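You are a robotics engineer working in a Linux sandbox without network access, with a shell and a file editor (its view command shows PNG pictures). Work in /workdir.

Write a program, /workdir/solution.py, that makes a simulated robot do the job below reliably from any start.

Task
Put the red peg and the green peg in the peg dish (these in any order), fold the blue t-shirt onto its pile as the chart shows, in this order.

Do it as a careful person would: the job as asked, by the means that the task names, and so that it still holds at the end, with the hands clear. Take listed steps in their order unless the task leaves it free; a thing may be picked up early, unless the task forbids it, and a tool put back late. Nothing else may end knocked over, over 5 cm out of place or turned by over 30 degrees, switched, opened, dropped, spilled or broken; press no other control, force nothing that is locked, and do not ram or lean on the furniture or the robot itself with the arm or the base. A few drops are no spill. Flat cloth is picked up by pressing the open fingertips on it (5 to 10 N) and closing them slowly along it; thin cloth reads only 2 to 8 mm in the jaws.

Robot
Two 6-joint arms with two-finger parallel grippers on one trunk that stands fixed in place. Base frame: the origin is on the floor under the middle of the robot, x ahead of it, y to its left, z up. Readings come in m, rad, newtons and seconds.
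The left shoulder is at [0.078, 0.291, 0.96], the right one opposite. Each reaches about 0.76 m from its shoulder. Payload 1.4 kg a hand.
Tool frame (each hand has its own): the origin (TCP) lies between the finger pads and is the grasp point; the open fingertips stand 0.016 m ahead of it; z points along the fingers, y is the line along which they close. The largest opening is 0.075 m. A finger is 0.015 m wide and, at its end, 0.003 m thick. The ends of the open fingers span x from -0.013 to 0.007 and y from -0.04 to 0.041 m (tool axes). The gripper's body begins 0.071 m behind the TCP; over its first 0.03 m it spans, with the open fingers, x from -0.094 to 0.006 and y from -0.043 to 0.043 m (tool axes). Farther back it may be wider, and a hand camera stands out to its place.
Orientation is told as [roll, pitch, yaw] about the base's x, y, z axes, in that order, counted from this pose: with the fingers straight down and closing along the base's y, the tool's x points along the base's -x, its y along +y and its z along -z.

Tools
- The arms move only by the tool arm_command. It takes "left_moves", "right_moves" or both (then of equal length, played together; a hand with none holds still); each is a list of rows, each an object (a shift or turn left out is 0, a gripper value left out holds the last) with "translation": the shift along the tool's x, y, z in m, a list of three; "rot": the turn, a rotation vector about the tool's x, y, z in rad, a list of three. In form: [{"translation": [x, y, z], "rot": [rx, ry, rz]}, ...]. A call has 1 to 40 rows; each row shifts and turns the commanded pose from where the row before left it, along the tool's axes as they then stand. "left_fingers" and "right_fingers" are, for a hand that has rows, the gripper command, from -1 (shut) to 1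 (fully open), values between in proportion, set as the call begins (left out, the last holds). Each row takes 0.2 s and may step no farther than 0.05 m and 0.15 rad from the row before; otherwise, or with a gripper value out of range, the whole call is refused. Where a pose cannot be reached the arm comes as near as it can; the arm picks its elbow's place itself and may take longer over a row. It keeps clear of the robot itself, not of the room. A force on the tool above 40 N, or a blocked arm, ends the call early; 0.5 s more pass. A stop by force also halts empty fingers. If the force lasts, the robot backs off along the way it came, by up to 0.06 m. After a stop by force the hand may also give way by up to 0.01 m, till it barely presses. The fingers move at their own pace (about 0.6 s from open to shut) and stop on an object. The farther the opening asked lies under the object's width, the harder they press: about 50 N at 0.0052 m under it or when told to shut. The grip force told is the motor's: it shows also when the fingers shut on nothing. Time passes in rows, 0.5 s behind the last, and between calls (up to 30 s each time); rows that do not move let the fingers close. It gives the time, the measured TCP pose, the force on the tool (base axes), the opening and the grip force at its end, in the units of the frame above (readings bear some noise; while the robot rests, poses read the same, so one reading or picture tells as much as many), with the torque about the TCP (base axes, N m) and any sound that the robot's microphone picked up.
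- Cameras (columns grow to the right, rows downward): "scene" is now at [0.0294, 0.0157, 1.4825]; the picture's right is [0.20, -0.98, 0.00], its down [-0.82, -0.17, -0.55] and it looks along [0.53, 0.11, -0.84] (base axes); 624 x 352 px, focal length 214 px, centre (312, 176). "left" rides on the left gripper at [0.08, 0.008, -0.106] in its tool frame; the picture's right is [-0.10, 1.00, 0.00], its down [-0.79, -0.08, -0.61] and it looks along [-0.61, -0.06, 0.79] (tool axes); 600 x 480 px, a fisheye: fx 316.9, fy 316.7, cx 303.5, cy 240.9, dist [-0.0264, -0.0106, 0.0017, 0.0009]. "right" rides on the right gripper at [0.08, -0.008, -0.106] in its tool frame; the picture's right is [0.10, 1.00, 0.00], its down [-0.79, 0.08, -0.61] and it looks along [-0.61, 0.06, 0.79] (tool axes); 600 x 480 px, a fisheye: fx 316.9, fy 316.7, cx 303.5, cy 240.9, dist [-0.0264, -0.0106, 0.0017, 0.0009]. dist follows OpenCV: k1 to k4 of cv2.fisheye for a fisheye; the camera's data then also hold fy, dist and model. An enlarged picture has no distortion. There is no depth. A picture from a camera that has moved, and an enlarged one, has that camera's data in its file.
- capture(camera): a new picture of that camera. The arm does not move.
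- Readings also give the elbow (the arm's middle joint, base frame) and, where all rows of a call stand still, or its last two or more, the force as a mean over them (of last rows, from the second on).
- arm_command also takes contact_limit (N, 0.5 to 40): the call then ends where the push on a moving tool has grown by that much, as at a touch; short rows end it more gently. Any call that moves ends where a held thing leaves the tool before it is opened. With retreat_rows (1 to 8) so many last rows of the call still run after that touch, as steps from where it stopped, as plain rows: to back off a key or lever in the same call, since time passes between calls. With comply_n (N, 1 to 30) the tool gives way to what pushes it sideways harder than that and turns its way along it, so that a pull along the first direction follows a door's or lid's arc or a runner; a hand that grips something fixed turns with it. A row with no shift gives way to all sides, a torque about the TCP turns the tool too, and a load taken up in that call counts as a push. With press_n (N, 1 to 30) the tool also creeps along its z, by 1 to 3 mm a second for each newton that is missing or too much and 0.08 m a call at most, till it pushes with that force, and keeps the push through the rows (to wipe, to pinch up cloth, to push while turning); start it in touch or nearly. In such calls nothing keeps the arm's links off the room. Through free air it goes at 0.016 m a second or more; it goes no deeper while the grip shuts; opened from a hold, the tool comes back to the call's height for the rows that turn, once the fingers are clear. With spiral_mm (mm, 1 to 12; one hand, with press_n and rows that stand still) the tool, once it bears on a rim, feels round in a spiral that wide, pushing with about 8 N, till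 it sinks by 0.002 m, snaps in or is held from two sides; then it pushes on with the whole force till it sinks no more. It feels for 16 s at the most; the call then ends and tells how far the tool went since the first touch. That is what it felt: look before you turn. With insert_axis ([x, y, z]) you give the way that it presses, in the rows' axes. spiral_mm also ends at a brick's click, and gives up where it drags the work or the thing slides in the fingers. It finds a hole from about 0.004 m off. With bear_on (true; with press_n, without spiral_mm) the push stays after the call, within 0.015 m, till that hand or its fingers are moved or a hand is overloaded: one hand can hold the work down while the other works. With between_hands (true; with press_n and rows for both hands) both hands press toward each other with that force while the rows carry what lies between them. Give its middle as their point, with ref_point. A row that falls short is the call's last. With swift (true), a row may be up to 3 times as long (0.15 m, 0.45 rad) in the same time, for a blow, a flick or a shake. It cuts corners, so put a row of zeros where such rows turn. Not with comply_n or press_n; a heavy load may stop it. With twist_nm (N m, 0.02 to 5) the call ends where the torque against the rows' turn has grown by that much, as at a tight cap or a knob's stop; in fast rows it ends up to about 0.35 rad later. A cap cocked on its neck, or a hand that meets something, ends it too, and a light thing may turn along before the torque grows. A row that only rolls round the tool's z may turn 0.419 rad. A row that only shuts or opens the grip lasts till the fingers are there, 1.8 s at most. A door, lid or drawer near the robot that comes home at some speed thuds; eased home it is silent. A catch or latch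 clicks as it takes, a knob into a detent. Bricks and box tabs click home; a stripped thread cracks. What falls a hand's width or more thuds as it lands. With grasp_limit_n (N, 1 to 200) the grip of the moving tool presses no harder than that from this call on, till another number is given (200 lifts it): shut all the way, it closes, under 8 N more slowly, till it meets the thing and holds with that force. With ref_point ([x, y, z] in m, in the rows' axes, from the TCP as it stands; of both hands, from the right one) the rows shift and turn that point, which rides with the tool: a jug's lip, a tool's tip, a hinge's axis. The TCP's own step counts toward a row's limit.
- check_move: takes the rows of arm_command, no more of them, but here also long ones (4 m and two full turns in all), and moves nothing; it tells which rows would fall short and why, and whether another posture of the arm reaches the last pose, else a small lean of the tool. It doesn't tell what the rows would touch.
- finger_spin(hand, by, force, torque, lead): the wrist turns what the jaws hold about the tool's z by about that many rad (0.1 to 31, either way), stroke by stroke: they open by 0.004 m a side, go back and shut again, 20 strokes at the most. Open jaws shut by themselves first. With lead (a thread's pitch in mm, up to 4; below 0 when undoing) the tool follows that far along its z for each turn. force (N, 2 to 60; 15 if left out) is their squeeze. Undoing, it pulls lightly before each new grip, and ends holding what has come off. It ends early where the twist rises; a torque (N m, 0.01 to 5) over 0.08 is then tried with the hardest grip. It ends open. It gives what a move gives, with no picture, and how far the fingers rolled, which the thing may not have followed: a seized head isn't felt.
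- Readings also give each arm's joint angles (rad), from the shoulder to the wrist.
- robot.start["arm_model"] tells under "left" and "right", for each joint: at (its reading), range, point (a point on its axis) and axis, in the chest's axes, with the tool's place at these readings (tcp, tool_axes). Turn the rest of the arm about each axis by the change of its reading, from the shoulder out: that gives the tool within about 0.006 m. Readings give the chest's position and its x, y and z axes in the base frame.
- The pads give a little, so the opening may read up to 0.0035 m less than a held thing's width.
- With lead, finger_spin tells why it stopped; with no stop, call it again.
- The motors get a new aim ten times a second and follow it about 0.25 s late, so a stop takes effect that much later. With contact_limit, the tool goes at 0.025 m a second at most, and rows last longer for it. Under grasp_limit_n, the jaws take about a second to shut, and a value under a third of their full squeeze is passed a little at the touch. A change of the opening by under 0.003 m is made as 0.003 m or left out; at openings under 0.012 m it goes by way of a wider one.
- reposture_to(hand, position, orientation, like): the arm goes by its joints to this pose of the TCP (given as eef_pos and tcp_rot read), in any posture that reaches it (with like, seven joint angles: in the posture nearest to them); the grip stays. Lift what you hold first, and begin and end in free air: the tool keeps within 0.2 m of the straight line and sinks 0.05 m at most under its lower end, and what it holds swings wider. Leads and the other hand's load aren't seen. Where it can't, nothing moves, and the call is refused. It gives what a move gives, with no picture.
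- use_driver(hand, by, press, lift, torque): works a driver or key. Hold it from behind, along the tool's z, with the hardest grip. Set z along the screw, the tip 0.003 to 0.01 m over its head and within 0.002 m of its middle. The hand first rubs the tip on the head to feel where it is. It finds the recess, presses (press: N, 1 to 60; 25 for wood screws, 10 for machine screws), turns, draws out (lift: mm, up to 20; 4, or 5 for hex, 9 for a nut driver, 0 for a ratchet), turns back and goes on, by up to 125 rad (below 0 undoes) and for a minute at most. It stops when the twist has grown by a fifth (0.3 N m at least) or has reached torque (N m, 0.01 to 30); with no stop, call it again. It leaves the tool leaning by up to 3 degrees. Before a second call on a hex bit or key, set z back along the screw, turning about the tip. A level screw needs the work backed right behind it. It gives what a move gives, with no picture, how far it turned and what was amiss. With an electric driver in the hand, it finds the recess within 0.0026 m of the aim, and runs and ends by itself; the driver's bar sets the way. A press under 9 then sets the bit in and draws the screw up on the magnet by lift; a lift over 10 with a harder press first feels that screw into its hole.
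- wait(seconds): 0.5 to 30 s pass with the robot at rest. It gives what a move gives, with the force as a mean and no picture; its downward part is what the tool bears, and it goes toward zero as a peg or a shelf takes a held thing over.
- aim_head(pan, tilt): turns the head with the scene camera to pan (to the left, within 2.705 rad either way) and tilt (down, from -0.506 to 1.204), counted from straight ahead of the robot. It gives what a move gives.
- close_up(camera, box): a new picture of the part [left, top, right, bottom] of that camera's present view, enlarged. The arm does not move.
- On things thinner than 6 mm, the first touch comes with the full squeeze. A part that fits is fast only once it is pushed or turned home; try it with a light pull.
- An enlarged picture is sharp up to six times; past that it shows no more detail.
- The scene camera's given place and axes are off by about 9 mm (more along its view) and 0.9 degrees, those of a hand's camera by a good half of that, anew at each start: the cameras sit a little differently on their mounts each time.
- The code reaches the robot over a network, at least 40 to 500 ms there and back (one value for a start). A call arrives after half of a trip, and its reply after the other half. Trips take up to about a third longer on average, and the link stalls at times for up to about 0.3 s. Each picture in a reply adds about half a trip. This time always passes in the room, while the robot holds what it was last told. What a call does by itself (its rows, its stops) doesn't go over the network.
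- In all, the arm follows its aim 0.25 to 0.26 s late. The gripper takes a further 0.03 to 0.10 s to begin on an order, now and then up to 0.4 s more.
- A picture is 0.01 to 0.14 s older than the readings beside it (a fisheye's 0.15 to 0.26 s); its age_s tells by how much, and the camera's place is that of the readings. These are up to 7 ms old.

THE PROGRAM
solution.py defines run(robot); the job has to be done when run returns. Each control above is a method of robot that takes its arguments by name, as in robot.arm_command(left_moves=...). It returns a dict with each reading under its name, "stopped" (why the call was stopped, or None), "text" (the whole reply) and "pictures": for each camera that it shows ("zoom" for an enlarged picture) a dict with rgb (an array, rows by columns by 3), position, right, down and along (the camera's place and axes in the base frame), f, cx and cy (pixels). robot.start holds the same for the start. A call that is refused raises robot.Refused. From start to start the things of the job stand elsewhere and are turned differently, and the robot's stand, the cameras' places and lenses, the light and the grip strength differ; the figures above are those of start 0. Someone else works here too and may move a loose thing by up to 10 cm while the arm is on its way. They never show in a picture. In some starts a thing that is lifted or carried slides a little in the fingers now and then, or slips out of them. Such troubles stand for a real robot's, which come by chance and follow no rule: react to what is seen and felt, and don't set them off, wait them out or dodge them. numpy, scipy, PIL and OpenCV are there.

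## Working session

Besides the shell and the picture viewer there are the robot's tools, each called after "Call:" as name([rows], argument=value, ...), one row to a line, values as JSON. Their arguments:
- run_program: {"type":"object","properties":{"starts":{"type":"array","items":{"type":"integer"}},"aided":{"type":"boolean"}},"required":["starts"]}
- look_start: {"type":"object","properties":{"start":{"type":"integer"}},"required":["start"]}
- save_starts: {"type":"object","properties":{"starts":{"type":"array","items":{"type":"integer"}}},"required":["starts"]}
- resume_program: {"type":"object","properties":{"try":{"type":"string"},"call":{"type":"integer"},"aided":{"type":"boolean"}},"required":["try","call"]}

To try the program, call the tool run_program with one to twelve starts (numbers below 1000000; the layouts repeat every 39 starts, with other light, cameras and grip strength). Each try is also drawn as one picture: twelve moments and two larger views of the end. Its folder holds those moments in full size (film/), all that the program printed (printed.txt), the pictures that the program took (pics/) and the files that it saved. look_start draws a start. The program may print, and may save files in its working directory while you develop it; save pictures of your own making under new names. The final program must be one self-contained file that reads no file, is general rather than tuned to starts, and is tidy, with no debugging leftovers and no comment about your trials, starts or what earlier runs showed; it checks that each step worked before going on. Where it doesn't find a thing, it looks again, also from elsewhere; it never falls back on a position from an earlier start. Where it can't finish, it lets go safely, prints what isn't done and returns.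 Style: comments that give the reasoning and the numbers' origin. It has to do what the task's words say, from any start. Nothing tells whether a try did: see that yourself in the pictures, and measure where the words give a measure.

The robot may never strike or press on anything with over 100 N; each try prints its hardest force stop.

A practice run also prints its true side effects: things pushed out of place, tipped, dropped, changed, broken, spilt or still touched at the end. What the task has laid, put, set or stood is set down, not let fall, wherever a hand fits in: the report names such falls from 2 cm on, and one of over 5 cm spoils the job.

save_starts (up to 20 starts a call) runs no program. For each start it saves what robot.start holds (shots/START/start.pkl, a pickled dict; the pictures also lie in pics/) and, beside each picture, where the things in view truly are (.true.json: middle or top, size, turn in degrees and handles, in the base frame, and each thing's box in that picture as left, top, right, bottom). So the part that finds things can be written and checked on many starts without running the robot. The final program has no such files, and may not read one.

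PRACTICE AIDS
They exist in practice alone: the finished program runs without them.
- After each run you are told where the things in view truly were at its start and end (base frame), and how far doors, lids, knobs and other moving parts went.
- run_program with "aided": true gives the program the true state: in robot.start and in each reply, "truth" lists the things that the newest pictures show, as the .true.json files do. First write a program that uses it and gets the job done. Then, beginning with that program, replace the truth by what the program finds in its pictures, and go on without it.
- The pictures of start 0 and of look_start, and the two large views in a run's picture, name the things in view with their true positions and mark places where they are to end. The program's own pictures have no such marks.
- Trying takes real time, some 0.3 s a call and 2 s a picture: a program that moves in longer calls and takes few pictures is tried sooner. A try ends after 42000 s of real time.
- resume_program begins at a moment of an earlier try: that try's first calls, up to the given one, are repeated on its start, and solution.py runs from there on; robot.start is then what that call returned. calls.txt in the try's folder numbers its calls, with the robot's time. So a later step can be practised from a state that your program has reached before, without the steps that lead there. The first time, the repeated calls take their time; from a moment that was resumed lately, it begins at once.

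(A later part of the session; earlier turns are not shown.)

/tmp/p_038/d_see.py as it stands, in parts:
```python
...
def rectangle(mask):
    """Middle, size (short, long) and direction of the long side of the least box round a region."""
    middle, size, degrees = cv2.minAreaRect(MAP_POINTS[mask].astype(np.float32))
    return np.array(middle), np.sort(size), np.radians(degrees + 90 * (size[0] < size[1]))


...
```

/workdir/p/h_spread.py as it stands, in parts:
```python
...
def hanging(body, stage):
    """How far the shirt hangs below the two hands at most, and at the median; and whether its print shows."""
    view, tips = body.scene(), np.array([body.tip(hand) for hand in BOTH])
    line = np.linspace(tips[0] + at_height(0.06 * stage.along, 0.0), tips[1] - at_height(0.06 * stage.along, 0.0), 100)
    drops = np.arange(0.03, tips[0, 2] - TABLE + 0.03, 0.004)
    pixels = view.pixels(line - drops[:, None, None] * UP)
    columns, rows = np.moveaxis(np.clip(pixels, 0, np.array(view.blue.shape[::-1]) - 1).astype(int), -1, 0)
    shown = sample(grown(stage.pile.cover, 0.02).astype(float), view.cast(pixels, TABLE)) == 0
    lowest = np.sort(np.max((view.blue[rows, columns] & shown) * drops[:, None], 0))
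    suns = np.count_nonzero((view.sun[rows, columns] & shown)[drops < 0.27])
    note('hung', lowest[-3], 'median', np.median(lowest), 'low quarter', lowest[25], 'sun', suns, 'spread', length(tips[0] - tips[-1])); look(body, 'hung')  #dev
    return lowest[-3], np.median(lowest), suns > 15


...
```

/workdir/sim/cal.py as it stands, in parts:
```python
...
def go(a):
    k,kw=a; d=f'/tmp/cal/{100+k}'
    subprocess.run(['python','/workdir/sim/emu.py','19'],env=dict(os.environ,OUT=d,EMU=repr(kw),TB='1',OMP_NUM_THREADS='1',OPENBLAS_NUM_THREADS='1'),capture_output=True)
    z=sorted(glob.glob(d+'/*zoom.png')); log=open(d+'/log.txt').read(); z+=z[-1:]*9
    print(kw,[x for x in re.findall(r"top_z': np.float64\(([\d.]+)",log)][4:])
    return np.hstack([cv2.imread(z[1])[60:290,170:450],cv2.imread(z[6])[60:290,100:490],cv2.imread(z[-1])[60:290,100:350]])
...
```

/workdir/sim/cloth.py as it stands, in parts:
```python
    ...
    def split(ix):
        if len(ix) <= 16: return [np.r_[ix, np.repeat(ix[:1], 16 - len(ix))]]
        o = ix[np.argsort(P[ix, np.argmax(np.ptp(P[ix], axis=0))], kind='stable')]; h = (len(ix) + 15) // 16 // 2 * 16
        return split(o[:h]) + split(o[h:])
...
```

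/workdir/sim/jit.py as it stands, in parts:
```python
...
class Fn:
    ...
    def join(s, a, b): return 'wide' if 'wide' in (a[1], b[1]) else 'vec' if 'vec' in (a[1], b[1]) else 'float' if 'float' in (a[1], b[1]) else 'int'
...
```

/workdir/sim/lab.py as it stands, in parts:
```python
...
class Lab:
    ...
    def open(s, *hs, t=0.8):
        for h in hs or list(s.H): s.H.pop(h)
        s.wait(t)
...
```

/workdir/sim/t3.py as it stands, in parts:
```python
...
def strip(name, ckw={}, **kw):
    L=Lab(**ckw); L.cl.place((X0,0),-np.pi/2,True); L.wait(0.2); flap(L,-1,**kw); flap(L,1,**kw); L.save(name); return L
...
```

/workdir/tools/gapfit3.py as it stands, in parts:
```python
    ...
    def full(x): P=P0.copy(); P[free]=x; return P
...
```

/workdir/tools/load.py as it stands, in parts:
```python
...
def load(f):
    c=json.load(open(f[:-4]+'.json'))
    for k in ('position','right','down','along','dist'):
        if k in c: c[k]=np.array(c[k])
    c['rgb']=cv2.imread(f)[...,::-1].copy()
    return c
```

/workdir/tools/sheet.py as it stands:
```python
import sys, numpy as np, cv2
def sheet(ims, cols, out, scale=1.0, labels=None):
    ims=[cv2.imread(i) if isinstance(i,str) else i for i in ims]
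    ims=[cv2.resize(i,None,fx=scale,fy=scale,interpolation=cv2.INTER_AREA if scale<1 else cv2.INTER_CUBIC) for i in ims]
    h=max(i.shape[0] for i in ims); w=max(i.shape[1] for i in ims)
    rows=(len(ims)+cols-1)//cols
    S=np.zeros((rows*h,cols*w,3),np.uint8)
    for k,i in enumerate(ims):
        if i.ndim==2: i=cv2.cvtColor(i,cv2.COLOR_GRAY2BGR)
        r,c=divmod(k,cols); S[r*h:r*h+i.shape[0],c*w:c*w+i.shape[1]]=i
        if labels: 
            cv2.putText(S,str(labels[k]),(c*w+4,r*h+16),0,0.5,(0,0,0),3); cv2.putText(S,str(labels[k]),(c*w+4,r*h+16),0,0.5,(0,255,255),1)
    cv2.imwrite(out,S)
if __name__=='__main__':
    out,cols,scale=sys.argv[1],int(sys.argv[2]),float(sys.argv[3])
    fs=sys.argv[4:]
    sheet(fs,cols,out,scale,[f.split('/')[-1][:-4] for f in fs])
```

```bash
cd /workdir; for d in runs/029*; do echo == $d; grep -E "ROUND [a-z]* newer|lie:|SLIP|# hung |far fold|# box " $d/log.txt | sed -e 's/low quarter//; s/np.float64//g' | cut -c5-150; done | head -150; grep -E "lie:|# hung " runs/030_start56/log.txt | tail -8 | cut -c1-150
```

```text
== runs/029_start42
 lie: misfit 0.0133 area 0.0357 flat False hem 1 turn 21.0562 straight 0.096 folds [0.03  0.042] neat False
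 hung 0.278 median 0.166  0.042 sun 0 spread 0.3549
 ROUND diagonal newer 1
 hung 0.422 median 0.354  0.0 sun 0 spread 0.2633
 ROUND end newer 0
 hung 0.458 median 0.334  0.298 sun 0 spread 0.1576
 ROUND end newer 1
 hung 0.19 median 0.162  0.118 sun 0 spread 0.3003
 ROUND diagonal newer 0
 hung 0.19 median 0.17  0.166 sun 0 spread 0.2887
 lie: misfit 0.0107 area 0.046 flat False hem 0 turn -7.6776 straight 0.166 folds [ 0.035 -0.075] neat False
 hung 0.294 median 0.222  0.07 sun 0 spread 0.4363
 ROUND diagonal newer 0
 hung 0.462 median 0.286  0.174 sun 0 spread 0.2149
 ROUND side newer 1
 hung 0.402 median 0.294  0.0 sun 0 spread 0.1945
 lie: misfit 0.0119 area 0.0604 flat False hem 0 turn -33.604 straight 0.044 folds [0.089 0.245] neat False
 hung 0.162 median 0.066  0.0 sun 0 spread 0.359
 ROUND diagonal newer 1
 hung 0.126 median 0.082  0.0 sun 0 spread 0.3467
 lie: misfit 0.0103 area 0.0409 flat False hem 0 turn 3.1799 straight 0.26 folds [-0.05  -0.013] neat False
 hung 0.29 median 0.162  0.082 sun 0 spread 0.416
 ROUND diagonal newer 0
== runs/029_start46
 lie: misfit 0.0134 area 0.0367 flat False hem 1 turn 14.5531 straight 0.094 folds [0.036 0.056] neat False
 hung 0.226 median 0.144  0.0 sun 0 spread 0.4343
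 ROUND diagonal newer 1
 hung 0.418 median 0.39  0.278 sun 0 spread 0.2697
 ROUND end newer 0
 hung 0.37 median 0.314  0.266 sun 0 spread 0.3641
 ROUND side newer 1
 hung 0.278 median 0.226  0.17 sun 0 spread 0.3427
 lie: misfit 0.0094 area 0.1144 flat False hem 0 turn 14.5818 straight 0.338 folds [0.1   0.191] neat False
 hung 0.25 median 0.142  0.058 sun 51 spread 0.4629
 ROUND diagonal newer 0
 hung 0.434 median 0.382  0.354 sun 0 spread 0.2886
 ROUND end newer 1
 hung 0.346 median 0.266  0.258 sun 0 spread 0.3727
 ROUND side newer 0
 hung 0.25 median 0.206  0.174 sun 0 spread 0.3538
 lie: misfit 0.0064 area 0.111 flat True hem 1 turn 0.4584 straight 0.334 folds [0.11  0.104] neat True
 hung 0.274 median 0.194  0.182 sun 21 spread 0.3646
 lie: misfit 0.006 area 0.1039 flat True hem 1 turn -8.2506 straight 0.388 folds [0.067 0.099] neat True
 lie: misfit 0.0059 area 0.1039 flat True hem 1 turn -8.2506 straight 0.388 folds [0.066 0.099] neat True
 box [0.41  0.001] 96.0734 size 0.1815 0.4246 fill 0.9953 widths [0.17  0.178 0.184 0.182 0.19 ]
 box [0.41  0.115] 98.3652 size 0.2092 0.2227 fill 0.9822 widths [0.209 0.206 0.207 0.215 0.186]
 SLIP the hem is not folded up neatly
 box [0.41  0.115] 98.3652 size 0.2093 0.2228 fill 0.9822 widths [0.209 0.206 0.207 0.215 0.185]
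 SLIP the hem is not folded up neatly
 lie: misfit 0.0151 area 0.0469 flat False hem 0 turn -16.0428 straight 0.066 folds [0.121 0.014] neat False
 hung 0.29 median 0.196  0.074 sun 0 spread 0.4131
 ROUND diagonal newer 1
 hung 0.442 median 0.342  0.258 sun 78 spread 0.2591
 ROUND end newer 0
 hung 0.278 median 0.232  0.198 sun 0 spread 0.3446
 ROUND diagonal newer 1
 hung 0.362 median 0.266  0.0 sun 43 spread 0.2673
 ROUND side newer 0
 hung 0.258 median 0.194  0.0 sun 0 spread 0.2424
 lie: misfit 0.0127 area 0.0686 flat False hem 0 turn 13.5505 straight 0.26 folds [0.097 0.197] neat False
 hung 0.17 median 0.088  0.0 sun 0 spread 0.3979
 ROUND diagonal newer 1
 hung 0.202 median 0.096  0.0 sun 0 spread 0.3855
 lie: misfit 0.0125 area 0.0668 flat False hem 0 turn 28.4474 straight 0.062 folds [-0.076  0.096] neat False
 hung 0.182 median 0.098  0.0 sun 0 spread 0.3988
 ROUND diagonal newer 1
 hung 0.218 median 0.108  0.038 sun 0 spread 0.3851
 lie: misfit 0.0087 area 0.0622 flat False hem 0 turn 28.9344 straight 0.096 folds [-0.043  0.087] neat False
 hung 0.246 median 0.154  0.042 sun 0 spread 0.4454
 ROUND diagonal newer 0
 hung 0.39 median 0.346  0.0 sun 0 spread 0.3701
 ROUND sleeves newer 1
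 hung 0.314 median 0.278  0.0 sun 0 spread 0.342
 hung 0.35 median 0.322  0.302 sun 57 spread 0.2942
 ROUND end newer 1
 hung 0.354 median 0.258  0.182 sun 0 spread 0.335
 ROUND side newer 0
 hung 0.382 median 0.286  0.246 sun 0 spread 0.3153
 lie: misfit 0.0118 area 0.1006 flat False hem 1 turn 3.4664 straight 0.274 folds [0.116 0.11 ] neat False
 hung 0.254 median 0.14  0.106 sun 0 spread 0.4105
 ROUND diagonal newer 0
 hung 0.386 median 0.366  0.354 sun 88 spread 0.2304
 ROUND end newer 1
== runs/029_start48
 lie: misfit 0.0133 area 0.0343 flat False hem 1 turn 17.2174 straight 0.092 folds [0.027 0.052] neat False
 hung 0.262 median 0.146  0.102 sun 0 spread 0.3887
 ROUND diagonal newer 1
 hung 0.422 median 0.396  0.386 sun 0 spread 0.2689
 ROUND end newer 0
 hung 0.378 median 0.304  0.154 sun 0 spread 0.3751
 ROUND side newer 1
 hung 0.306 median 0.254  0.142 sun 0 spread 0.3497
 lie: misfit 0.0096 area 0.1249 flat False hem 0 turn 9.6257 straight 0.302 folds [0.081 0.143] neat False
 hung 0.502 median 0.23  0.138 sun 44 spread 0.4906
 ROUND diagonal newer 0
 hung 0.398 median 0.274  0.254 sun 0 spread 0.3898
 ROUND side newer 1
 hung 0.39 median 0.29  0.27 sun 0 spread 0.3674
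 lie: misfit 0.0072 area 0.1213 flat True hem 0 turn -2.7788 straight 0.288 folds [0.096 0.101] neat True
 SLIP the cloth is not in the fingers
 lie: misfit 0.0075 area 0.12 flat True hem 0 turn 2.0054 straight 0.302 folds [0.083 0.121] neat False
 SLIP the cloth is not in the fingers
 lie: misfit 0.0073 area 0.1195 flat True hem 0 turn 1.3178 straight 0.3 folds [0.08  0.116] neat False
 SLIP the cloth is not in the fingers
 lie: misfit 0.0069 area 0.1194 flat True hem 0 turn -1.7762 straight 0.29 folds [0.09  0.099] neat True
 SLIP the cloth is not in the fingers
 lie: misfit 0.0073 area 0.1199 flat True hem 0 turn 0.3151 straight 0.288 folds [0.086 0.111] neat False
 hung 0.502 median 0.154  0.118 sun 22 spread 0.4662
 ROUND diagonal newer 1
 hung 0.314 median 0.204  0.086 sun 0 spread 0.3875
 ROUND diagonal newer 0
 hung 0.446 median 0.366  0.102 sun 0 spread 0.3004
 ROUND end newer 1
== runs/029_start52
 lie: misfit 0.0159 area 0.0349 flat False hem 1 turn -28.0749 straight 0.082 folds [ 0.017 -0.011] neat False
 hung 0.198 median 0.142  0.058 sun 0 spread 0.3445
 ROUND diagonal newer 1
 hung 0.21 median 0.166  0.062 sun 0 spread 0.3364
 lie: misfit 0.0129 area 0.0644 flat False hem 1 turn -8.709 straight 0.3 folds [-0.015  0.023] neat False
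 hung 0.294 median 0.188  0.0 sun 0 spread 0.4947
 ROUND diagonal newer 1
 hung 0.394 median 0.302  0.0 sun 78 spread 0.3841
 ROUND side newer 0
 hung 0.326 median 0.252  0.0 sun 60 spread 0.3585
 lie: misfit 0.0125 area 0.0936 flat False hem 0 turn -26.7858 straight 0.068 folds [0.187 0.046] neat False
 hung 0.362 median 0.326  0.0 sun 31 spread 0.4473
 ROUND side newer 1
 hung 0.29 median 0.262  0.0 sun 47 spread 0.4206
 lie: misfit 0.0112 area 0.105 flat False hem 1 turn 9.0241 straight 0.39 folds [0.18  0.116] neat False
 hung 0.222 median 0.142  0.042 sun 0 spread 0.4583
 ROUND diagonal newer 0
 hung 0.322 median 0.246  0.106 sun 0 spread 0.3931
 ROUND side newer 1
 hung 0.322 median 0.268  0.134 sun 0 spread 0.3701
 lie: misfit 0.01 area 0.086 flat False hem 1 turn 23.4626 straight 0.128 folds [ 0.135 -0.014] neat False
 hung 0.282 median 0.182  0.042 sun 0 spread 0.4003
 ROUND diagonal newer 0
 hung 0.466 median 0.37  0.302 sun 0 spread 0.2239
 ROUND end newer 1
== runs/029_start55
 lie: misfit 0.0134 area 0.0356 flat False hem 1 turn 11.3732 straight 0.102 folds [0.033 0.035] neat False
 hung 0.226 median 0.162  0.106 sun 0 spread 0.3623
 ROUND diagonal newer 0
 hung 0.442 median 0.394  0.374 sun 0 spread 0.2876
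 ROUND end newer 1
 hung 0.37 median 0.276  0.15 sun 1 spread 0.3897
 ROUND side newer 0
 hung 0.286 median 0.194  0.11 sun 0 spread 0.3653
 lie: misfit 0.0083 area 0.1048 flat False hem 1 turn -8.5657 straight 0.326 folds [0.081 0.124] neat False
   # hung 0.278 median 0.134 low quarter 0.042 sun 0 spread 0.3973
   # hung 0.418 median 0.386 low quarter 0.078 sun 62 spread 0.2787
   # hung 0.402 median 0.248 low quarter 0.07 sun 0 spread 0.3648
   # hung 0.298 median 0.206 low quarter 0.07 sun 0 spread 0.3356
   # lie: misfit 0.0104 0.0143 mess area 0.0892 hem 0 turn -6.3025 straight 0.288 folds [0.168 0.093] neat False
   # hung 0.318 median 0.284 low quarter 0.0 sun 0 spread 0.4442
   # hung 0.242 median 0.17 low quarter 0.0 sun 0 spread 0.4166
   # lie: misfit 0.0111 0.0154 hem far area 0.0986 hem 0 turn -21.1994 straight 0.12 folds [0.17  0.039] neat False
```

```bash
cd /workdir; ls -la view; ls runs/038_start64; ls /tmp/emu | head -50; ls sim; sed -n 1,12p emu.sh
```

```text
total 21728
drwxr-xr-x  2 agent agent    4096 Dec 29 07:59 .
drwxr-xr-x 12 agent agent    4096 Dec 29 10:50 ..
-rw-r--r--  1 agent agent 1391802 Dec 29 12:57 a.png
-rw-r--r--  1 agent agent 2288632 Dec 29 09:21 b.png
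-rw-r--r--  1 agent agent 2882896 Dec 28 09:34 real_cloth.png
-rw-r--r--  1 agent agent 1314229 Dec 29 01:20 s10.png
-rw-r--r--  1 agent agent 1305559 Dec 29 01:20 s13.png
-rw-r--r--  1 agent agent  600162 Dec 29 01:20 s24.png
-rw-r--r--  1 agent agent  626525 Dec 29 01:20 s30.png
-rw-r--r--  1 agent agent 1848361 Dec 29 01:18 s5.png
-rw-r--r--  1 agent agent 1728577 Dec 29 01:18 s8.png
-rw-r--r--  1 agent agent 2277953 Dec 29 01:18 s9.png
-rw-r--r--  1 agent agent 2060347 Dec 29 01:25 t0.png
-rw-r--r--  1 agent agent 1982522 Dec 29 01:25 t1.png
-rw-r--r--  1 agent agent 1905547 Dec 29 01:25 t2.png
calls.txt
film
film.png
log.txt
pics
printed.txt
solution.py
0
1
10
11
12
13
136
14
15
16
17
175
18
19
2
20
21
214
22
23
24
25
253
26
28
29
292
3
30
32
33
34
35
36
4
47
5
58
6
7
8
9
97
cal.py
cloth.py
draw.py
emu.py
frozen.py
gaps2.pkl
heap.npy
heap0.npy
heap1.npy
heap2.npy
heap3.npy
jit.py
kern.src
lab.py
layouts.pkl
mkheap.py
t1.py
t10.py
t2.py
t3.py
t4.py
t5.py
t6.py
t7.py
t8.py
t9.py
#!/bin/bash
# two at a time
cd /workdir; export OMP_NUM_THREADS=1 OPENBLAS_NUM_THREADS=1; cp solution.py /tmp/sol_$$.py; export SOL=/tmp/sol_$$.py
printf '%s\n' "$@" | xargs -P2 -n1 python sim/emu.py 2>&1
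```

```bash
cd /workdir; cat > /tmp/pl.py <<'EOF'
import re,sys,ast,numpy as np,cv2
tiles=[]
for d in sys.argv[1:]:
    L=open(d+'/log.txt').read().split('\n'); last=None
    for i,l in enumerate(L):
        if 'TRUE seen' in l and '{' in l: last=ast.literal_eval(l[l.index('{'):l.index('}')+1])
        if 'lie:' in l and ('sideways' in l or 'flat True' in l):
            hov=[]
            for m in L[i+1:]:
                if 'lie:' in m: break
                if 'hover' in m and len(hov)<2: hov.append([float(x) for x in re.search(r'\[(.*?)\]',m).group(1).split()])
            im=np.full((190,220,3),255,np.uint8); P=lambda p:(int(110-p[1]*380),int(185-(p[0]-0.2)*380))
            for x in (0.3,0.4,0.5,0.6): cv2.line(im,P((x,-1)),P((x,1)),(225,225,225),1)
            c=last['own_corners']; cv2.line(im,P(c[0]),P(c[1]),(255,0,0),2)
            for k in (2,3): cv2.circle(im,P(c[k]),4,(0,160,0) if c[k][2]<0.748 else (0,220,220),-1); cv2.line(im,P(c[k]),P(last['neck']),(0,160,0),1)
            for k in (0,1): cv2.circle(im,P(c[k]),4,(255,0,0) if c[k][2]<0.745 else (255,200,0),-1)
            for h in hov: cv2.drawMarker(im,P(h),(0,0,255),1,9,2)
            t=re.sub(r'lie: misfit|sideways|area|hem|straight \S+|folds|neat|turn|flat True','',l.strip('# ')).split()
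            cv2.putText(im,d[-2:]+' '+' '.join(t[:5])[:32],(2,10),0,0.36,(0,0,0),1); cv2.putText(im,' '.join(t[5:]),(2,22),0,0.36,(0,0,0),1); cv2.rectangle(im,(0,0),(219,189),(0,0,0),1); tiles.append(im)
while len(tiles)%6: tiles.append(0*tiles[0])
cv2.imwrite('view/a.png',np.vstack([np.hstack(tiles[k:k+6]) for k in range(0,len(tiles),6)]))
EOF
python /tmp/pl.py runs/030_start{43,50,53,64,59,75}
```

```text
(no output)
```

View /workdir/view/a.png

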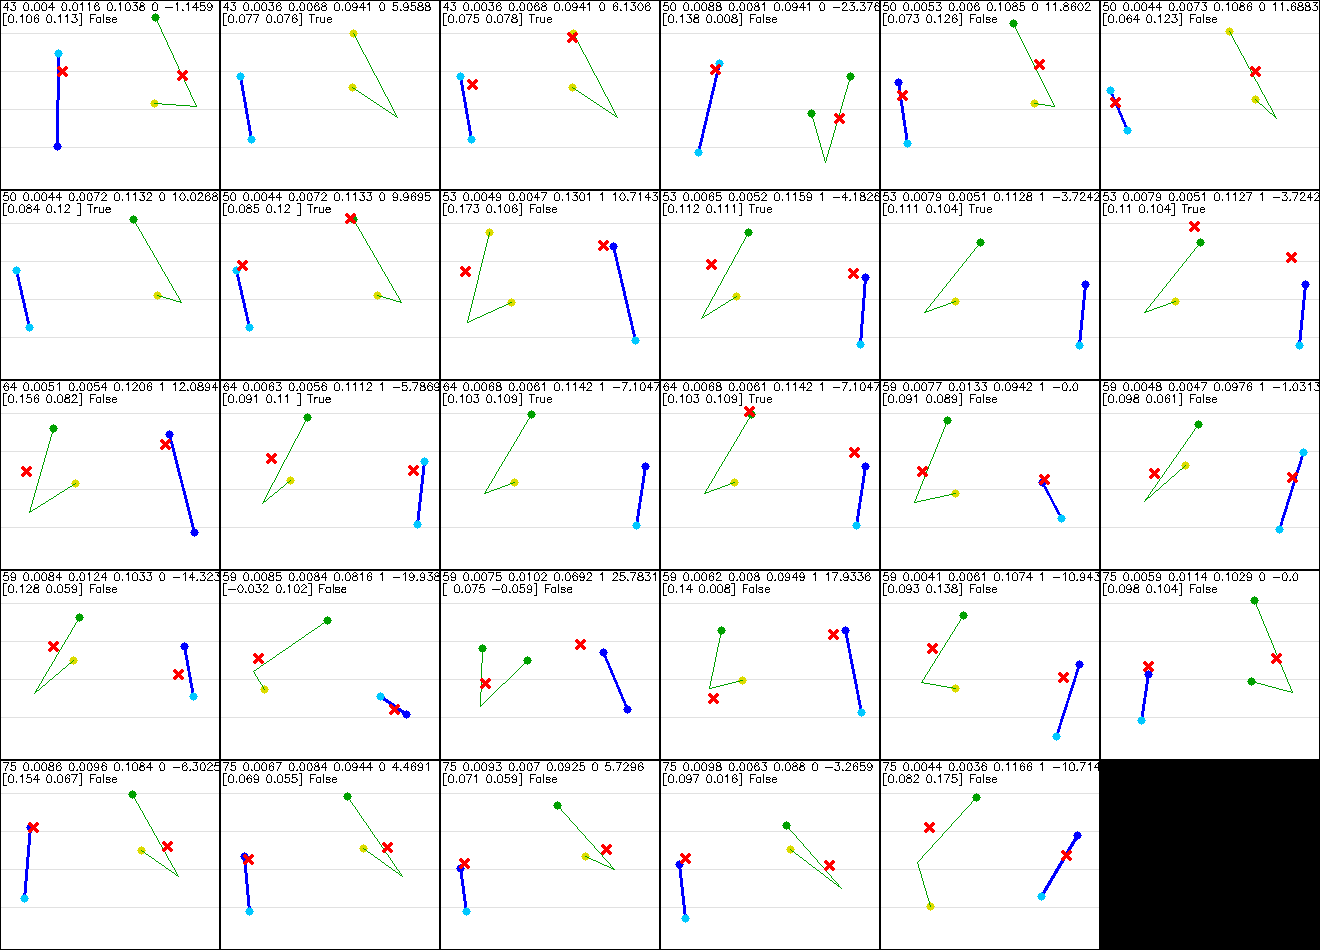

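```bash
cd /workdir; for s in 43 50 53 64 59 75; do echo == $s; python - <<EOF
import re
L=open('runs/030_start$s/log.txt').read().split('\n')
for i,l in enumerate(L):
    if 'lie:' in l and 'sideways' in l:
        out=[]
        for j in range(i+1,min(i+80,len(L))):
            if 'lie:' in L[j]: break
            if 'shift' in L[j]: out.append(L[j].split('shift')[1].split('misfit')[0])
            if 'fingers=-1' in L[j]: out.append([re.search(r'w=(\S+)',m).group(1) for m in L[j+1:j+3] if 'w=' in m]+[re.search(r'F=(\[.*?\])',m).group(1) for m in L[j+1:j+3] if 'F=' in m]); break
        print(l[18:].replace('sideways','').split('turn')[0],l.split('folds')[1],*out)
EOF
done
```

```text
== 43
.004 0.0116  area 0.1038 hem 0   [0.106 0.113] neat False  [0.004 0.   ]   [0.    0.002]  ['0.0041', '0.0041', '[-1.2, -1.1, 10.0]', '[0.1, 0.6, 8.7]']
.0036 0.0068  area 0.0941 hem 0   [0.077 0.076] neat True
.0036 0.0068  area 0.0941 hem 0   [0.075 0.078] neat True  [ 0.016 -0.002]   [0.016 0.007]  ['0.0029', '0.0026', '[0.2, -0.8, 9.5]', '[4.5, 2.7, 9.3]']
== 50
.0088 0.0081  area 0.0941 hem 0   [0.138 0.008] neat False  [-0.026 -0.01 ]   [-0.022  0.006]  ['0.0039', '0.0037', '[-0.1, 0.3, 9.1]', '[0.3, -0.4, 9.3]']
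.0053 0.006  area 0.1085 hem 0   [0.073 0.126] neat False  [-0.03  -0.016]   [-0.018  0.008]  ['0.0034', '0.0034', '[-0.3, 0.9, 8.9]', '[2.5, 0.4, 8.2]']
.0044 0.0073  area 0.1086 hem 0   [0.064 0.123] neat False  [-0.034 -0.016]   [-0.016  0.008]  ['0.0039', '0.0037', '[0.0, -0.6, 9.8]', '[-1.5, 0.0, 9.8]']
.0044 0.0072  area 0.1132 hem 0   [0.084 0.12 ] neat True
.0044 0.0072  area 0.1133 hem 0   [0.085 0.12 ] neat True  [-0.016 -0.019]   [ 0.004 -0.002]  ['0.0029', '0.0021', '[-1.6, 0.3, 9.0]', '[1.9, 2.3, 8.5]']
== 53
.0049 0.0047  area 0.1301 hem 1   [0.173 0.106] neat False  [-0.036 -0.009]   [-0.038 -0.031]  ['0.0039', '0.0034', '[-2.8, 1.7, 7.7]', '[1.2, 1.9, 7.7]']
.0065 0.0052  area 0.1159 hem 1   [0.112 0.111] neat True  [-0.036 -0.006]   [-0.031 -0.028]  ['0.0035', '0.0034', '[-2.3, 0.5, 8.4]', '[-0.1, 1.0, 9.2]']
.0079 0.0051  area 0.1128 hem 1   [0.111 0.104] neat True
.0079 0.0051  area 0.1127 hem 1   [0.11  0.104] neat True  [-0.038 -0.008]   [-0.04 -0.03]  ['0.0048', '0.003', '[-2.9, -0.1, 7.9]', '[0.6, 1.8, 10.8]']
== 64
.0051 0.0054  area 0.1206 hem 1   [0.156 0.082] neat False  [-0.015 -0.003]   [-0.02  -0.022]  ['0.0036', '0.0034', '[-2.2, 1.3, 8.9]', '[-4.8, -1.1, 7.8]']
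.0063 0.0056  area 0.1112 hem 1   [0.091 0.11 ] neat True  [-0.014 -0.004]   [-0.014 -0.02 ]  ['0.0112', '0.0034', '[0.8, 0.3, 8.7]', '[-0.7, -0.4, 8.7]']
.0068 0.0061  area 0.1142 hem 1   [0.103 0.109] neat True
.0068 0.0061  area 0.1142 hem 1   [0.103 0.109] neat True  [-0.014 -0.002]   [-0.016 -0.02 ]  ['0.0029', '0.0025', '[2.7, -1.0, 9.4]', '[-0.3, -0.9, 10.3]']
== 59
.0077 0.0133  area 0.0942 hem 1   [0.091 0.089] neat False  [-0.008 -0.014]   [-0.005 -0.014]  ['0.004', '0.0045', '[-3.4, 0.3, 10.2]', '[2.5, 1.7, 8.7]']
.0048 0.0047  area 0.0976 hem 1   [0.098 0.061] neat False  [-0.013 -0.018]   [-0.002 -0.013]  ['0.004', '0.0026', '[-0.4, -0.7, 11.0]', '[-1.9, 0.1, 7.4]']
.0084 0.0124  area 0.1033 hem 0   [0.128 0.059] neat False  [ 0.003 -0.017]   [-0.006 -0.02 ]  ['0.0038', '0.0035', '[0.1, -0.4, 10.3]', '[-1.1, -0.1, 8.2]']
.0085 0.0084  area 0.0816 hem 1   [-0.032  0.102] neat False  [-0.01  -0.016]   [-0.001 -0.011]  ['0.0038', '0.0018', '[-1.1, 0.7, 8.0]', '[-1.8, 0.4, 9.3]']
.0075 0.0102  area 0.0692 hem 1   [ 0.075 -0.059] neat False  [-0.008 -0.016]   [-0.005 -0.011]  ['0.0046', '0.0034', '[-1.0, 0.3, 10.0]', '[-2.0, -0.8, 6.7]']
.0062 0.008  area 0.0949 hem 1   [0.14  0.008] neat False  [-0.018 -0.014]  ['0.0029', '[-5.4, -0.2, 8.6]']
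.0041 0.0061  area 0.1074 hem 1   [0.093 0.138] neat False  [-0.01  -0.018]   [-0.002 -0.013]  ['0.0038', '0.0026', '[-2.1, 0.3, 9.3]', '[-2.6, -0.9, 7.8]']
== 75
.0059 0.0114  area 0.1029 hem 0   [0.098 0.104] neat False  [-0.009 -0.01 ]   [0.002 0.014]  ['0.0048', '0.0035', '[-2.3, 1.2, 9.0]', '[2.4, 1.4, 9.1]']
.0086 0.0096  area 0.1084 hem 0   [0.154 0.067] neat False  [-0.009 -0.003]   [-0.002  0.012]  ['0.0039', '0.0037', '[1.2, -1.1, 8.5]', '[3.1, 2.2, 8.9]']
.0067 0.0084  area 0.0944 hem 0   [0.069 0.055] neat False  [-0.014 -0.002]   [0.016 0.026]  ['0.0035', '0.0039', '[-1.8, -0.1, 9.6]', '[0.7, 0.4, 8.4]']
.0093 0.007  area 0.0925 hem 0   [0.071 0.059] neat False  [-0.005 -0.002]   [-0.01  0.01]  ['0.0037', '0.0035', '[-1.7, -0.3, 10.3]', '[-0.8, -0.4, 9.3]']
.0098 0.0063  area 0.088 hem 0   [0.097 0.016] neat False  [-0.007 -0.004]   [-0.018  0.012]  ['0.0035', '0.003', '[1.1, -0.1, 10.6]', '[-0.9, -1.4, 7.3]']
.0044 0.0036  area 0.1166 hem 1   [0.082 0.175] neat False  [-0.014  0.008]   [-0.007 -0.002] 
```

```bash
cd /workdir; python tools/sheet.py view/a.png 3 0.72 shots/{22,23,29,33,0,1,7,32,12}/pics/000_scene.png; python - <<'EOF'
import pickle,numpy as np
np.set_printoptions(precision=3,suppress=True,linewidth=200)
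L=pickle.load(open('sim/layouts.pkl','rb'))
for n in (22,23,29,33,0,1,7,32,12): print(n,{k:(np.round(v,3).tolist() if not isinstance(v,(dict,str)) and np.size(v)<12 else '..') for k,v in L[n].items()})
EOF
```

```text
22 {'front': [-0.777, 0.148], 'dish': [0.611, 0.2, 0.165], 'pile': [0.109, -0.406, -2.461], 'heap': [0.422, -0.186, 0.705], 'pegs': [[0.386, 0.1, 3.07], [0.25, -0.188, 0.846]], 'chart': [0.5529999732971191, -0.41499999165534973, -0.4620000123977661]}
23 {'front': [-0.777, 0.244], 'dish': [0.676, 0.108, 2.897], 'pile': [0.245, -0.446, -2.077], 'heap': [0.46, -0.23, 0.779], 'pegs': [[0.617, 0.01, 2.495], [0.238, -0.207, -2.787]], 'chart': [0.6179999709129333, -0.40799999237060547, -0.5490000247955322]}
29 {'front': [-0.777, 0.336], 'dish': [0.643, 0.017, 1.107], 'pile': [0.17, -0.65, -2.443], 'heap': [0.511, -0.354, 0.663], 'pegs': [[0.502, -0.106, 2.426], [0.229, -0.387, 2.82]], 'chart': [0.6190000176429749, -0.6439999938011169, -0.9739999771118164]}
33 {'front': [-0.794, 0.216], 'dish': [0.494, -0.056, 2.723], 'pile': [0.155, -0.51, -2.496], 'heap': [0.365, -0.341, 0.853], 'pegs': [[0.376, 0.034, -3.062], [0.222, -0.233, 0.797]], 'chart': [0.49399998784065247, -0.45899999141693115, -0.8100000023841858]}
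0 {'front': [0.009, 0.376], 'dish': [0.528, 0.279, -1.082], 'pile': [0.603, -0.374, -1.536], 'heap': [0.592, -0.115, 1.387], 'pegs': [[0.531, 0.139, -3.073], [0.422, -0.252, 1.802]], 'chart': [0.8510000109672546, -0.16200000047683716, 0.35600000619888306]}
1 {'front': [0.009, 0.34], 'dish': [0.446, 0.457, -3.089], 'pile': [0.518, -0.212, -1.641], 'heap': [0.597, 0.18, 1.843], 'pegs': [[0.427, 0.051, 1.641], [0.485, -0.057, 0.978]], 'chart': [0.847000002861023, 0.1289999932050705, 0.1289999932050705]}
7 {'front': [-0.009, 0.332], 'dish': [0.458, 0.348, 1.309], 'pile': [0.564, -0.384, -1.676], 'heap': [0.566, -0.113, 1.553], 'pegs': [[0.386, 0.121, 2.11], [0.394, -0.273, 1.145]], 'chart': [0.8659999966621399, -0.07900000363588333, 0.08399999886751175]}
32 {'front': [0.0, 0.1], 'dish': [0.38, 0.38, -1.571], 'pile': [0.432, -0.347, -1.536], 'heap': [0.403, -0.017, 1.799], 'pegs': [[0.206, 0.195, 2.274], [0.189, 0.035, 1.142]], 'chart': [0.6349999904632568, -0.012000000104308128, -0.13099999725818634]}
12 {'front': [0.0, 0.1], 'dish': [0.304, 0.388, 2.409], 'pile': [0.412, -0.123, -1.449], 'heap': [0.402, 0.115, 1.263], 'pegs': [[0.221, 0.175, 3.037], [0.244, -0.188, 1.918]], 'chart': [0.6449999809265137, 0.20100000500679016, 0.0430000014603138]}
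```

View /workdir/view/a.png

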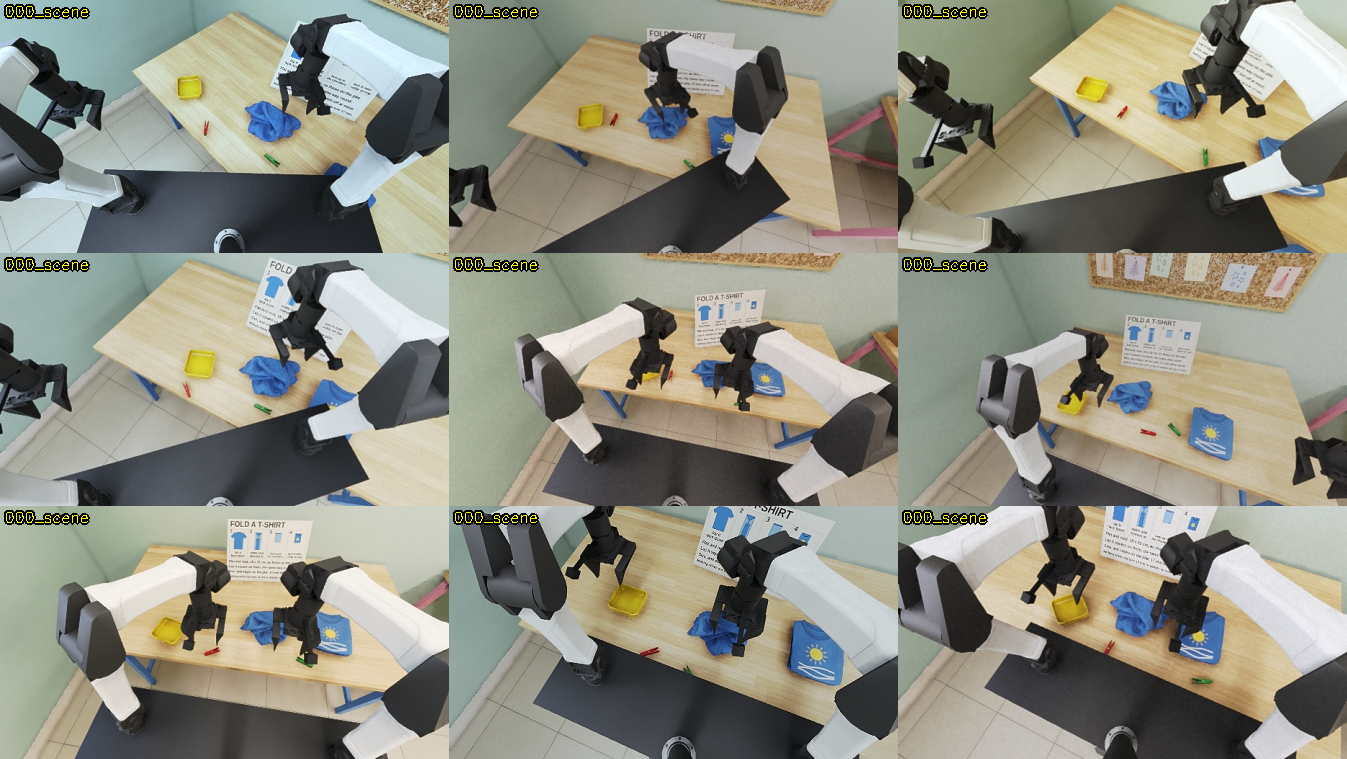

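```bash
cd /workdir; cat /tmp/sub.py; cat tools/dry.py; grep -E "TRUE|pile|package|ends|box|hung|hover|shift|drag" runs/038_start64/log.txt | cut -c1-420
```

```text
def sub(f,a,b,n=1):
    f='/workdir/'+f
    s=open(f).read(); assert a in s,(f,a); open(f,'w').write(s.replace(a,b) if n==0 else s.replace(a,b,n))
# kinematics only: the folding steps on ideal cloth maps
import sys,pickle,types; sys.path.insert(0,'/workdir/tools'); import prog, numpy as np
G={}; prog.use(G,'y'); globals().update({k:v for k,v in G.items() if not k.startswith('__')})
LOG=[]
def note(*a): LOG.append(a)
for k in ('look','tell','peek','slabs'): G[k]=lambda *a,**k:None
G['note']=note; G['seen_shift']=lambda *a:np.zeros(2)
LAY=pickle.load(open('/workdir/sim/layouts.pkl','rb'))
class Dry(Body):
    def __init__(s):
        s.room=Room(); s.aim=PARK.copy(); s.offsets=([np.zeros(2)],[np.zeros(2)]); s.pinched=[DOWN,DOWN]; s.w=[0.075,0.075]; s.paths=[]; s.reading={'stopped':None}
    def pose(s,h): return forward(h,s.aim[h])[:2]
    def joints(s): return s.aim.copy()
    def opening(s,h): return s.w[h] or 0.004
    def force(s,h): return np.array([0,0,6.0])
    def play(s,path,hands,speed=0,opening=None,**o):
        s.paths.append(np.array(path)); 
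        for h in hands: s.aim[h]=path[-1][h]
        return True
    def fingers(s,hands,opening,**o):
        for h in hands: s.w[h]=opening
    def press(s,targets,force,opening=None):
        s.lead({h:p+np.outer([0.025,0.012,0],UP) for h,p in targets.items()})
    def slide(s,paths,*a):
        for h,p in paths.items(): s.aim[h]=p[-1]
        return {h:np.zeros(3) for h in paths}
    def hand_view(s,h): return None
    def scene(s,r=None): return None
def rect(m,a,size): return polygon(placed(CORNERS*size,np.array(m[:2],float),a))
class DBox(Box):
    def locate(s):
        s.map=s.cover=rect(s.middle,s.angle,s.size); s.body.room.put(s.name,s.map,s.top)
    def drag(s,cost):
        s.middle,s.angle=s.best_pose(cost); note('drag',s.middle,np.degrees(s.angle),float(cost(s.middle,s.angle))); s.locate()
    def push(s,cost,free): s.drag(cost)
def world(n):
    L=LAY[n]; b=Dry(); t=types.SimpleNamespace(); a,d=L['front']; t.depth=MAP_POINTS@heading(a)-d; c=L['chart']
    t.chart=rect(np.array(c[:2])+0.05*heading(c[2]),c[2],np.array([0.12,0.42])); b.room.put('chart',t.chart,TABLE+0.27)
    t.dish=rect(L['dish'],L['dish'][2],DISH_SIZE); G['Box']=DBox
    G['find_pile']=lambda b,t:DBox(b,'pile',None,PILE_SIZE,PILE_TOP,np.array(L['pile'][:2]),wrap(L['pile'][2]+np.pi/2))
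    st=Stage(b,t); st.shirt=lambda h=0:st.cloth; st.cloth=np.zeros(MAP_SHAPE,bool); st.clear(); return b,st
def shape(st,hem_hand,skew,pts,shift=0.0):
    out=heading(bearing(st.out)+skew); up=-SIDE[hem_hand]*across(out); o=st.at(shift+0.015,min(0.03,np.sqrt(0.56**2-(st.middle[0]-0.135)**2)-0.48)*SIDE[hem_hand])-0.197*up
    o=o+st.out*np.clip(sample(distance_to(st.table.chart),o+0.245*out+0.3*up)-0.05,-0.027,0)
    return polygon([o+a*out+b*up for a,b in pts])
HALF=[tuple(p) for p in PATTERN]+[(0,0.40),(-0.052,0.423),(-0.099,0.40),(-0.099,0)]
STRIP=[(0.08,0),(0.08,0.40),(0.052,0.423),(0,0.40),(-0.052,0.423),(-0.099,0.40),(-0.099,0)]
PACK=[(0.085,0.205),(0.085,0.42),(-0.1,0.42),(-0.1,0.205)]
def step(b,f):
    LOG.clear(); b.aim=PARK.copy()
    b.refusal=''
    try: f(); r=''
    except Trouble as e: r=str(e)
    fl=[a[1] for a in LOG if 'fault' in a[0]]
    gp=[a[1] for a in LOG if a[0]=='pair gap']; hv=[(round(a[4]),round(a[6],2)) for a in LOG if a[0]=='hover']
    mg=min((arm_gaps(*np.moveaxis(forward(BOTH,p)[2],1,0)).min() for p in b.paths),default=0); b.last=list(b.paths); b.paths.clear()
    return ' '.join(f'{1000*x:.0f}' if x>0.009 else '.' for x in fl)+' gap '+' '.join(f'{1000*x:.0f}' for x in gp)+f' min {1000*mg:.0f} '+str(hv[-2:])+r
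def run(n,hem,skew,which='tfhp'):
    skew=skew*SIDE[hem]
    b,st=world(n); G['hanging']=lambda *a:(0.3,0.3,True); out=[]
    lie=Lie(shape(st,hem,skew,HALF),st)
    if 't' in which: out.append(step(b,lambda:turn_over(b,st,lie)))
    st.cloth=lie.cloth
    if 'f' in which: out.append(step(b,lambda:fold_far_side(b,st)))
    st.cloth=shape(st,hem,skew,STRIP)
    if 'h' in which: out.append(step(b,lambda:fold_hem_up(b,st,lie)))
    st.cloth=shape(st,hem,skew,PACK)
    def drawn(body,start,goal,*a):
        r=draw(body,start,goal,*a); st.cloth=rect(goal[0],goal[1],np.array([0.215,0.19])); return r
    G['draw']=drawn
    if 'r' in which: out.append(step(b,lambda:turn_round(b,st,lie.up))); out.append(str([np.round(a[-1],2).tolist() for a in LOG if a[0] in('drag hand','package')][:2]))
    if 'p' in which: out.append(step(b,lambda:put_on_pile(b,st))); out.append(str([np.round(np.hstack([x for x in a[1:] if not isinstance(x,str)]),2).tolist() for a in LOG if a[0] in('drag','shapes')]))
    run.last=b
    return f'{n} x {st.middle[0]:.2f} y {st.middle[1]:.2f} a {bearing(st.out):.1f} hem {hem} skew {skew}: '+' | '.join(out)
if __name__=='__main__':
    from multiprocessing import Pool
    jobs=[(int(n),h,s,sys.argv[1]) for n in sys.argv[3:] for h in (0,1) for s in eval(sys.argv[2])]
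    for r in Pool(2).starmap(run,jobs): print(r)
  5 t=None cpu 1.7 real 7 close_up camera=scene box=[268, 154, 443, 239]
  6 t=None cpu 0.7 real 4 close_up camera=scene box=[318, 142, 476, 289]
   # pile [ 0.4   -0.291] 0.7811 misfit 0.0056
  7 t=None cpu 0.7 real 5 close_up camera=scene box=[101, 134, 258, 274]
  8 t=None cpu 1.1 real 5 close_up camera=scene box=[187, 128, 447, 270]
   # TRUE seen {'own_corners': [[0.337, 0.087, 0.759], [0.358, -0.045, 0.754], [0.406, 0.054, 0.746], [0.447, -0.035, 0.756]], 'neck': [0.334, 0.012, 0.742], 'lies_open': 0.27, 'top_z': 0.786, 'size': None, 'centre': [0.444, 0.008, 0.753], 'yaw': None} tips [0.166 0.477 1.024] [ 0.164 -0.472  1.032]
  9 t=None cpu 0.3 real 3 close_up camera=scene box=[187, 128, 447, 270]
   # TRUE seen {'own_corners': [[0.337, 0.087, 0.759], [0.358, -0.045, 0.754], [0.406, 0.054, 0.746], [0.447, -0.035, 0.756]], 'neck': [0.334, 0.012, 0.742], 'lies_open': 0.27, 'top_z': 0.786, 'size': None, 'centre': [0.444, 0.008, 0.753], 'yaw': None} tips [0.166 0.477 1.024] [ 0.164 -0.472  1.032]
   # package [0.45  0.018] -177.1352 size 0.1981 0.2231 goal [0.39 0.11]
   # drag hand 0 cost 0.0194
   # drag short [ 0.002  0.014 -0.001]
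 15 t=None cpu 0.0 real 3 close_up camera=scene box=[187, 128, 447, 270]
   # TRUE seen {'own_corners': [[0.277, 0.165, 0.758], [0.295, 0.032, 0.754], [0.345, 0.132, 0.746], [0.384, 0.042, 0.755]], 'neck': [0.272, 0.091, 0.742], 'lies_open': 0.28, 'top_z': 0.787, 'size': None, 'centre': [0.382, 0.084, 0.753], 'yaw': None} tips [0.159 0.47  1.027] [ 0.163 -0.471  1.03 ]
   # package [0.384 0.097] -177.7082 size 0.2004 0.2209 goal [0.39 0.11]
 16 t=None cpu 0.4 real 5 close_up camera=scene box=[187, 128, 447, 270]
   # TRUE seen {'own_corners': [[0.277, 0.165, 0.758], [0.295, 0.032, 0.754], [0.345, 0.132, 0.746], [0.384, 0.042, 0.755]], 'neck': [0.272, 0.091, 0.742], 'lies_open': 0.28, 'top_z': 0.787, 'size': None, 'centre': [0.382, 0.084, 0.753], 'yaw': None} tips [0.159 0.47  1.027] [ 0.163 -0.471  1.03 ]
 17 t=None cpu 0.3 real 5 close_up camera=scene box=[318, 142, 476, 289]
   # pile [ 0.4   -0.291] 0.7811 misfit 0.0056
   # drag goal [ 0.4   -0.161] 6.5107 cost 0.0627 -> 0.007
   # drag hand 1 cost 0.0
   # drag short [ 0.007  0.007 -0.001]
 23 t=None cpu 0.0 real 3 close_up camera=scene box=[281, 143, 440, 291]
   # pile [ 0.395 -0.177] 7.2269 misfit 0.007
   # drag goal [ 0.395 -0.167] 7.2269 cost 0.0094 -> 0.0068
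   # box [0.384 0.097] -178.8541 size 0.2001 0.2208 fill 0.9912 widths [0.189 0.201 0.207 0.203 0.191]
   # shift [-0.016 -0.024] misfit 0.038
   # hover 0 [0.485 0.18 ] closing 1.1459 tilt 0.225
   # shift [-0.018 -0.01 ] misfit 0.0281
   # hover 1 [0.497 0.015] closing -179.8363 tilt 0.375
   # hung 0.2008 spread 0.1439 points {np.int64(0): array([0.469, 0.173]), np.int64(1): array([0.478, 0.015])}
 33 t=None cpu 0.0 real 26 close_up camera=scene box=[180, 115, 400, 239]
   # TRUE pinched {'own_corners': [[0.284, 0.163, 0.76], [0.302, 0.026, 0.754], [0.348, 0.127, 0.746], [0.39, 0.038, 0.756]], 'neck': [0.276, 0.084, 0.742], 'lies_open': 0.26, 'top_z': 0.787, 'size': None, 'centre': [0.386, 0.081, 0.752], 'yaw': None} tips [0.453 0.149 0.749] [0.46  0.005 0.745]
 35 t=None cpu 0.0 real 9 close_up camera=scene box=[254, 69, 474, 193]
   # TRUE package {'own_corners': [[0.513, -0.071, 0.847], [0.519, -0.228, 0.852], [0.54, -0.133, 0.866], [0.532, -0.197, 0.898]], 'neck': [0.561, -0.146, 0.82], 'lies_open': 0.1, 'top_z': 1.041, 'size': None, 'centre': [0.533, -0.162, 0.937], 'yaw': None} tips [ 0.524 -0.095  1.026] [ 0.549 -0.243  1.017]
 39 t=None cpu 0.0 real 11 close_up camera=scene box=[266, 148, 486, 272]
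   # TRUE package {'own_corners': [[0.453, -0.074, 0.783], [0.464, -0.241, 0.787], [0.461, -0.158, 0.788], [0.436, -0.218, 0.795]], 'neck': [0.501, -0.16, 0.781], 'lies_open': 0.29, 'top_z': 0.822, 'size': None, 'centre': [0.387, -0.183, 0.795], 'yaw': None} tips [ 0.298 -0.129  0.809] [ 0.317 -0.273  0.797]
   # ends [ 0.294 -0.121  0.794] [ 0.314 -0.28   0.794]
 47 t=None cpu 0.0 real 3 close_up camera=scene box=[305, 156, 423, 265]
   # TRUE ON PILE {'own_corners': [[0.453, -0.074, 0.782], [0.464, -0.241, 0.787], [0.461, -0.158, 0.788], [0.437, -0.219, 0.795]], 'neck': [0.504, -0.164, 0.781], 'lies_open': 0.31, 'top_z': 0.823, 'size': None, 'centre': [0.388, -0.184, 0.795], 'yaw': None} tips [0.162 0.474 1.025] [ 0.16  -0.471  1.021]
   # pile was [ 0.395 -0.177] 7.2269
   # TRUE [('peg di', [0.43, 0.431, 0.755], -90.0)]
```

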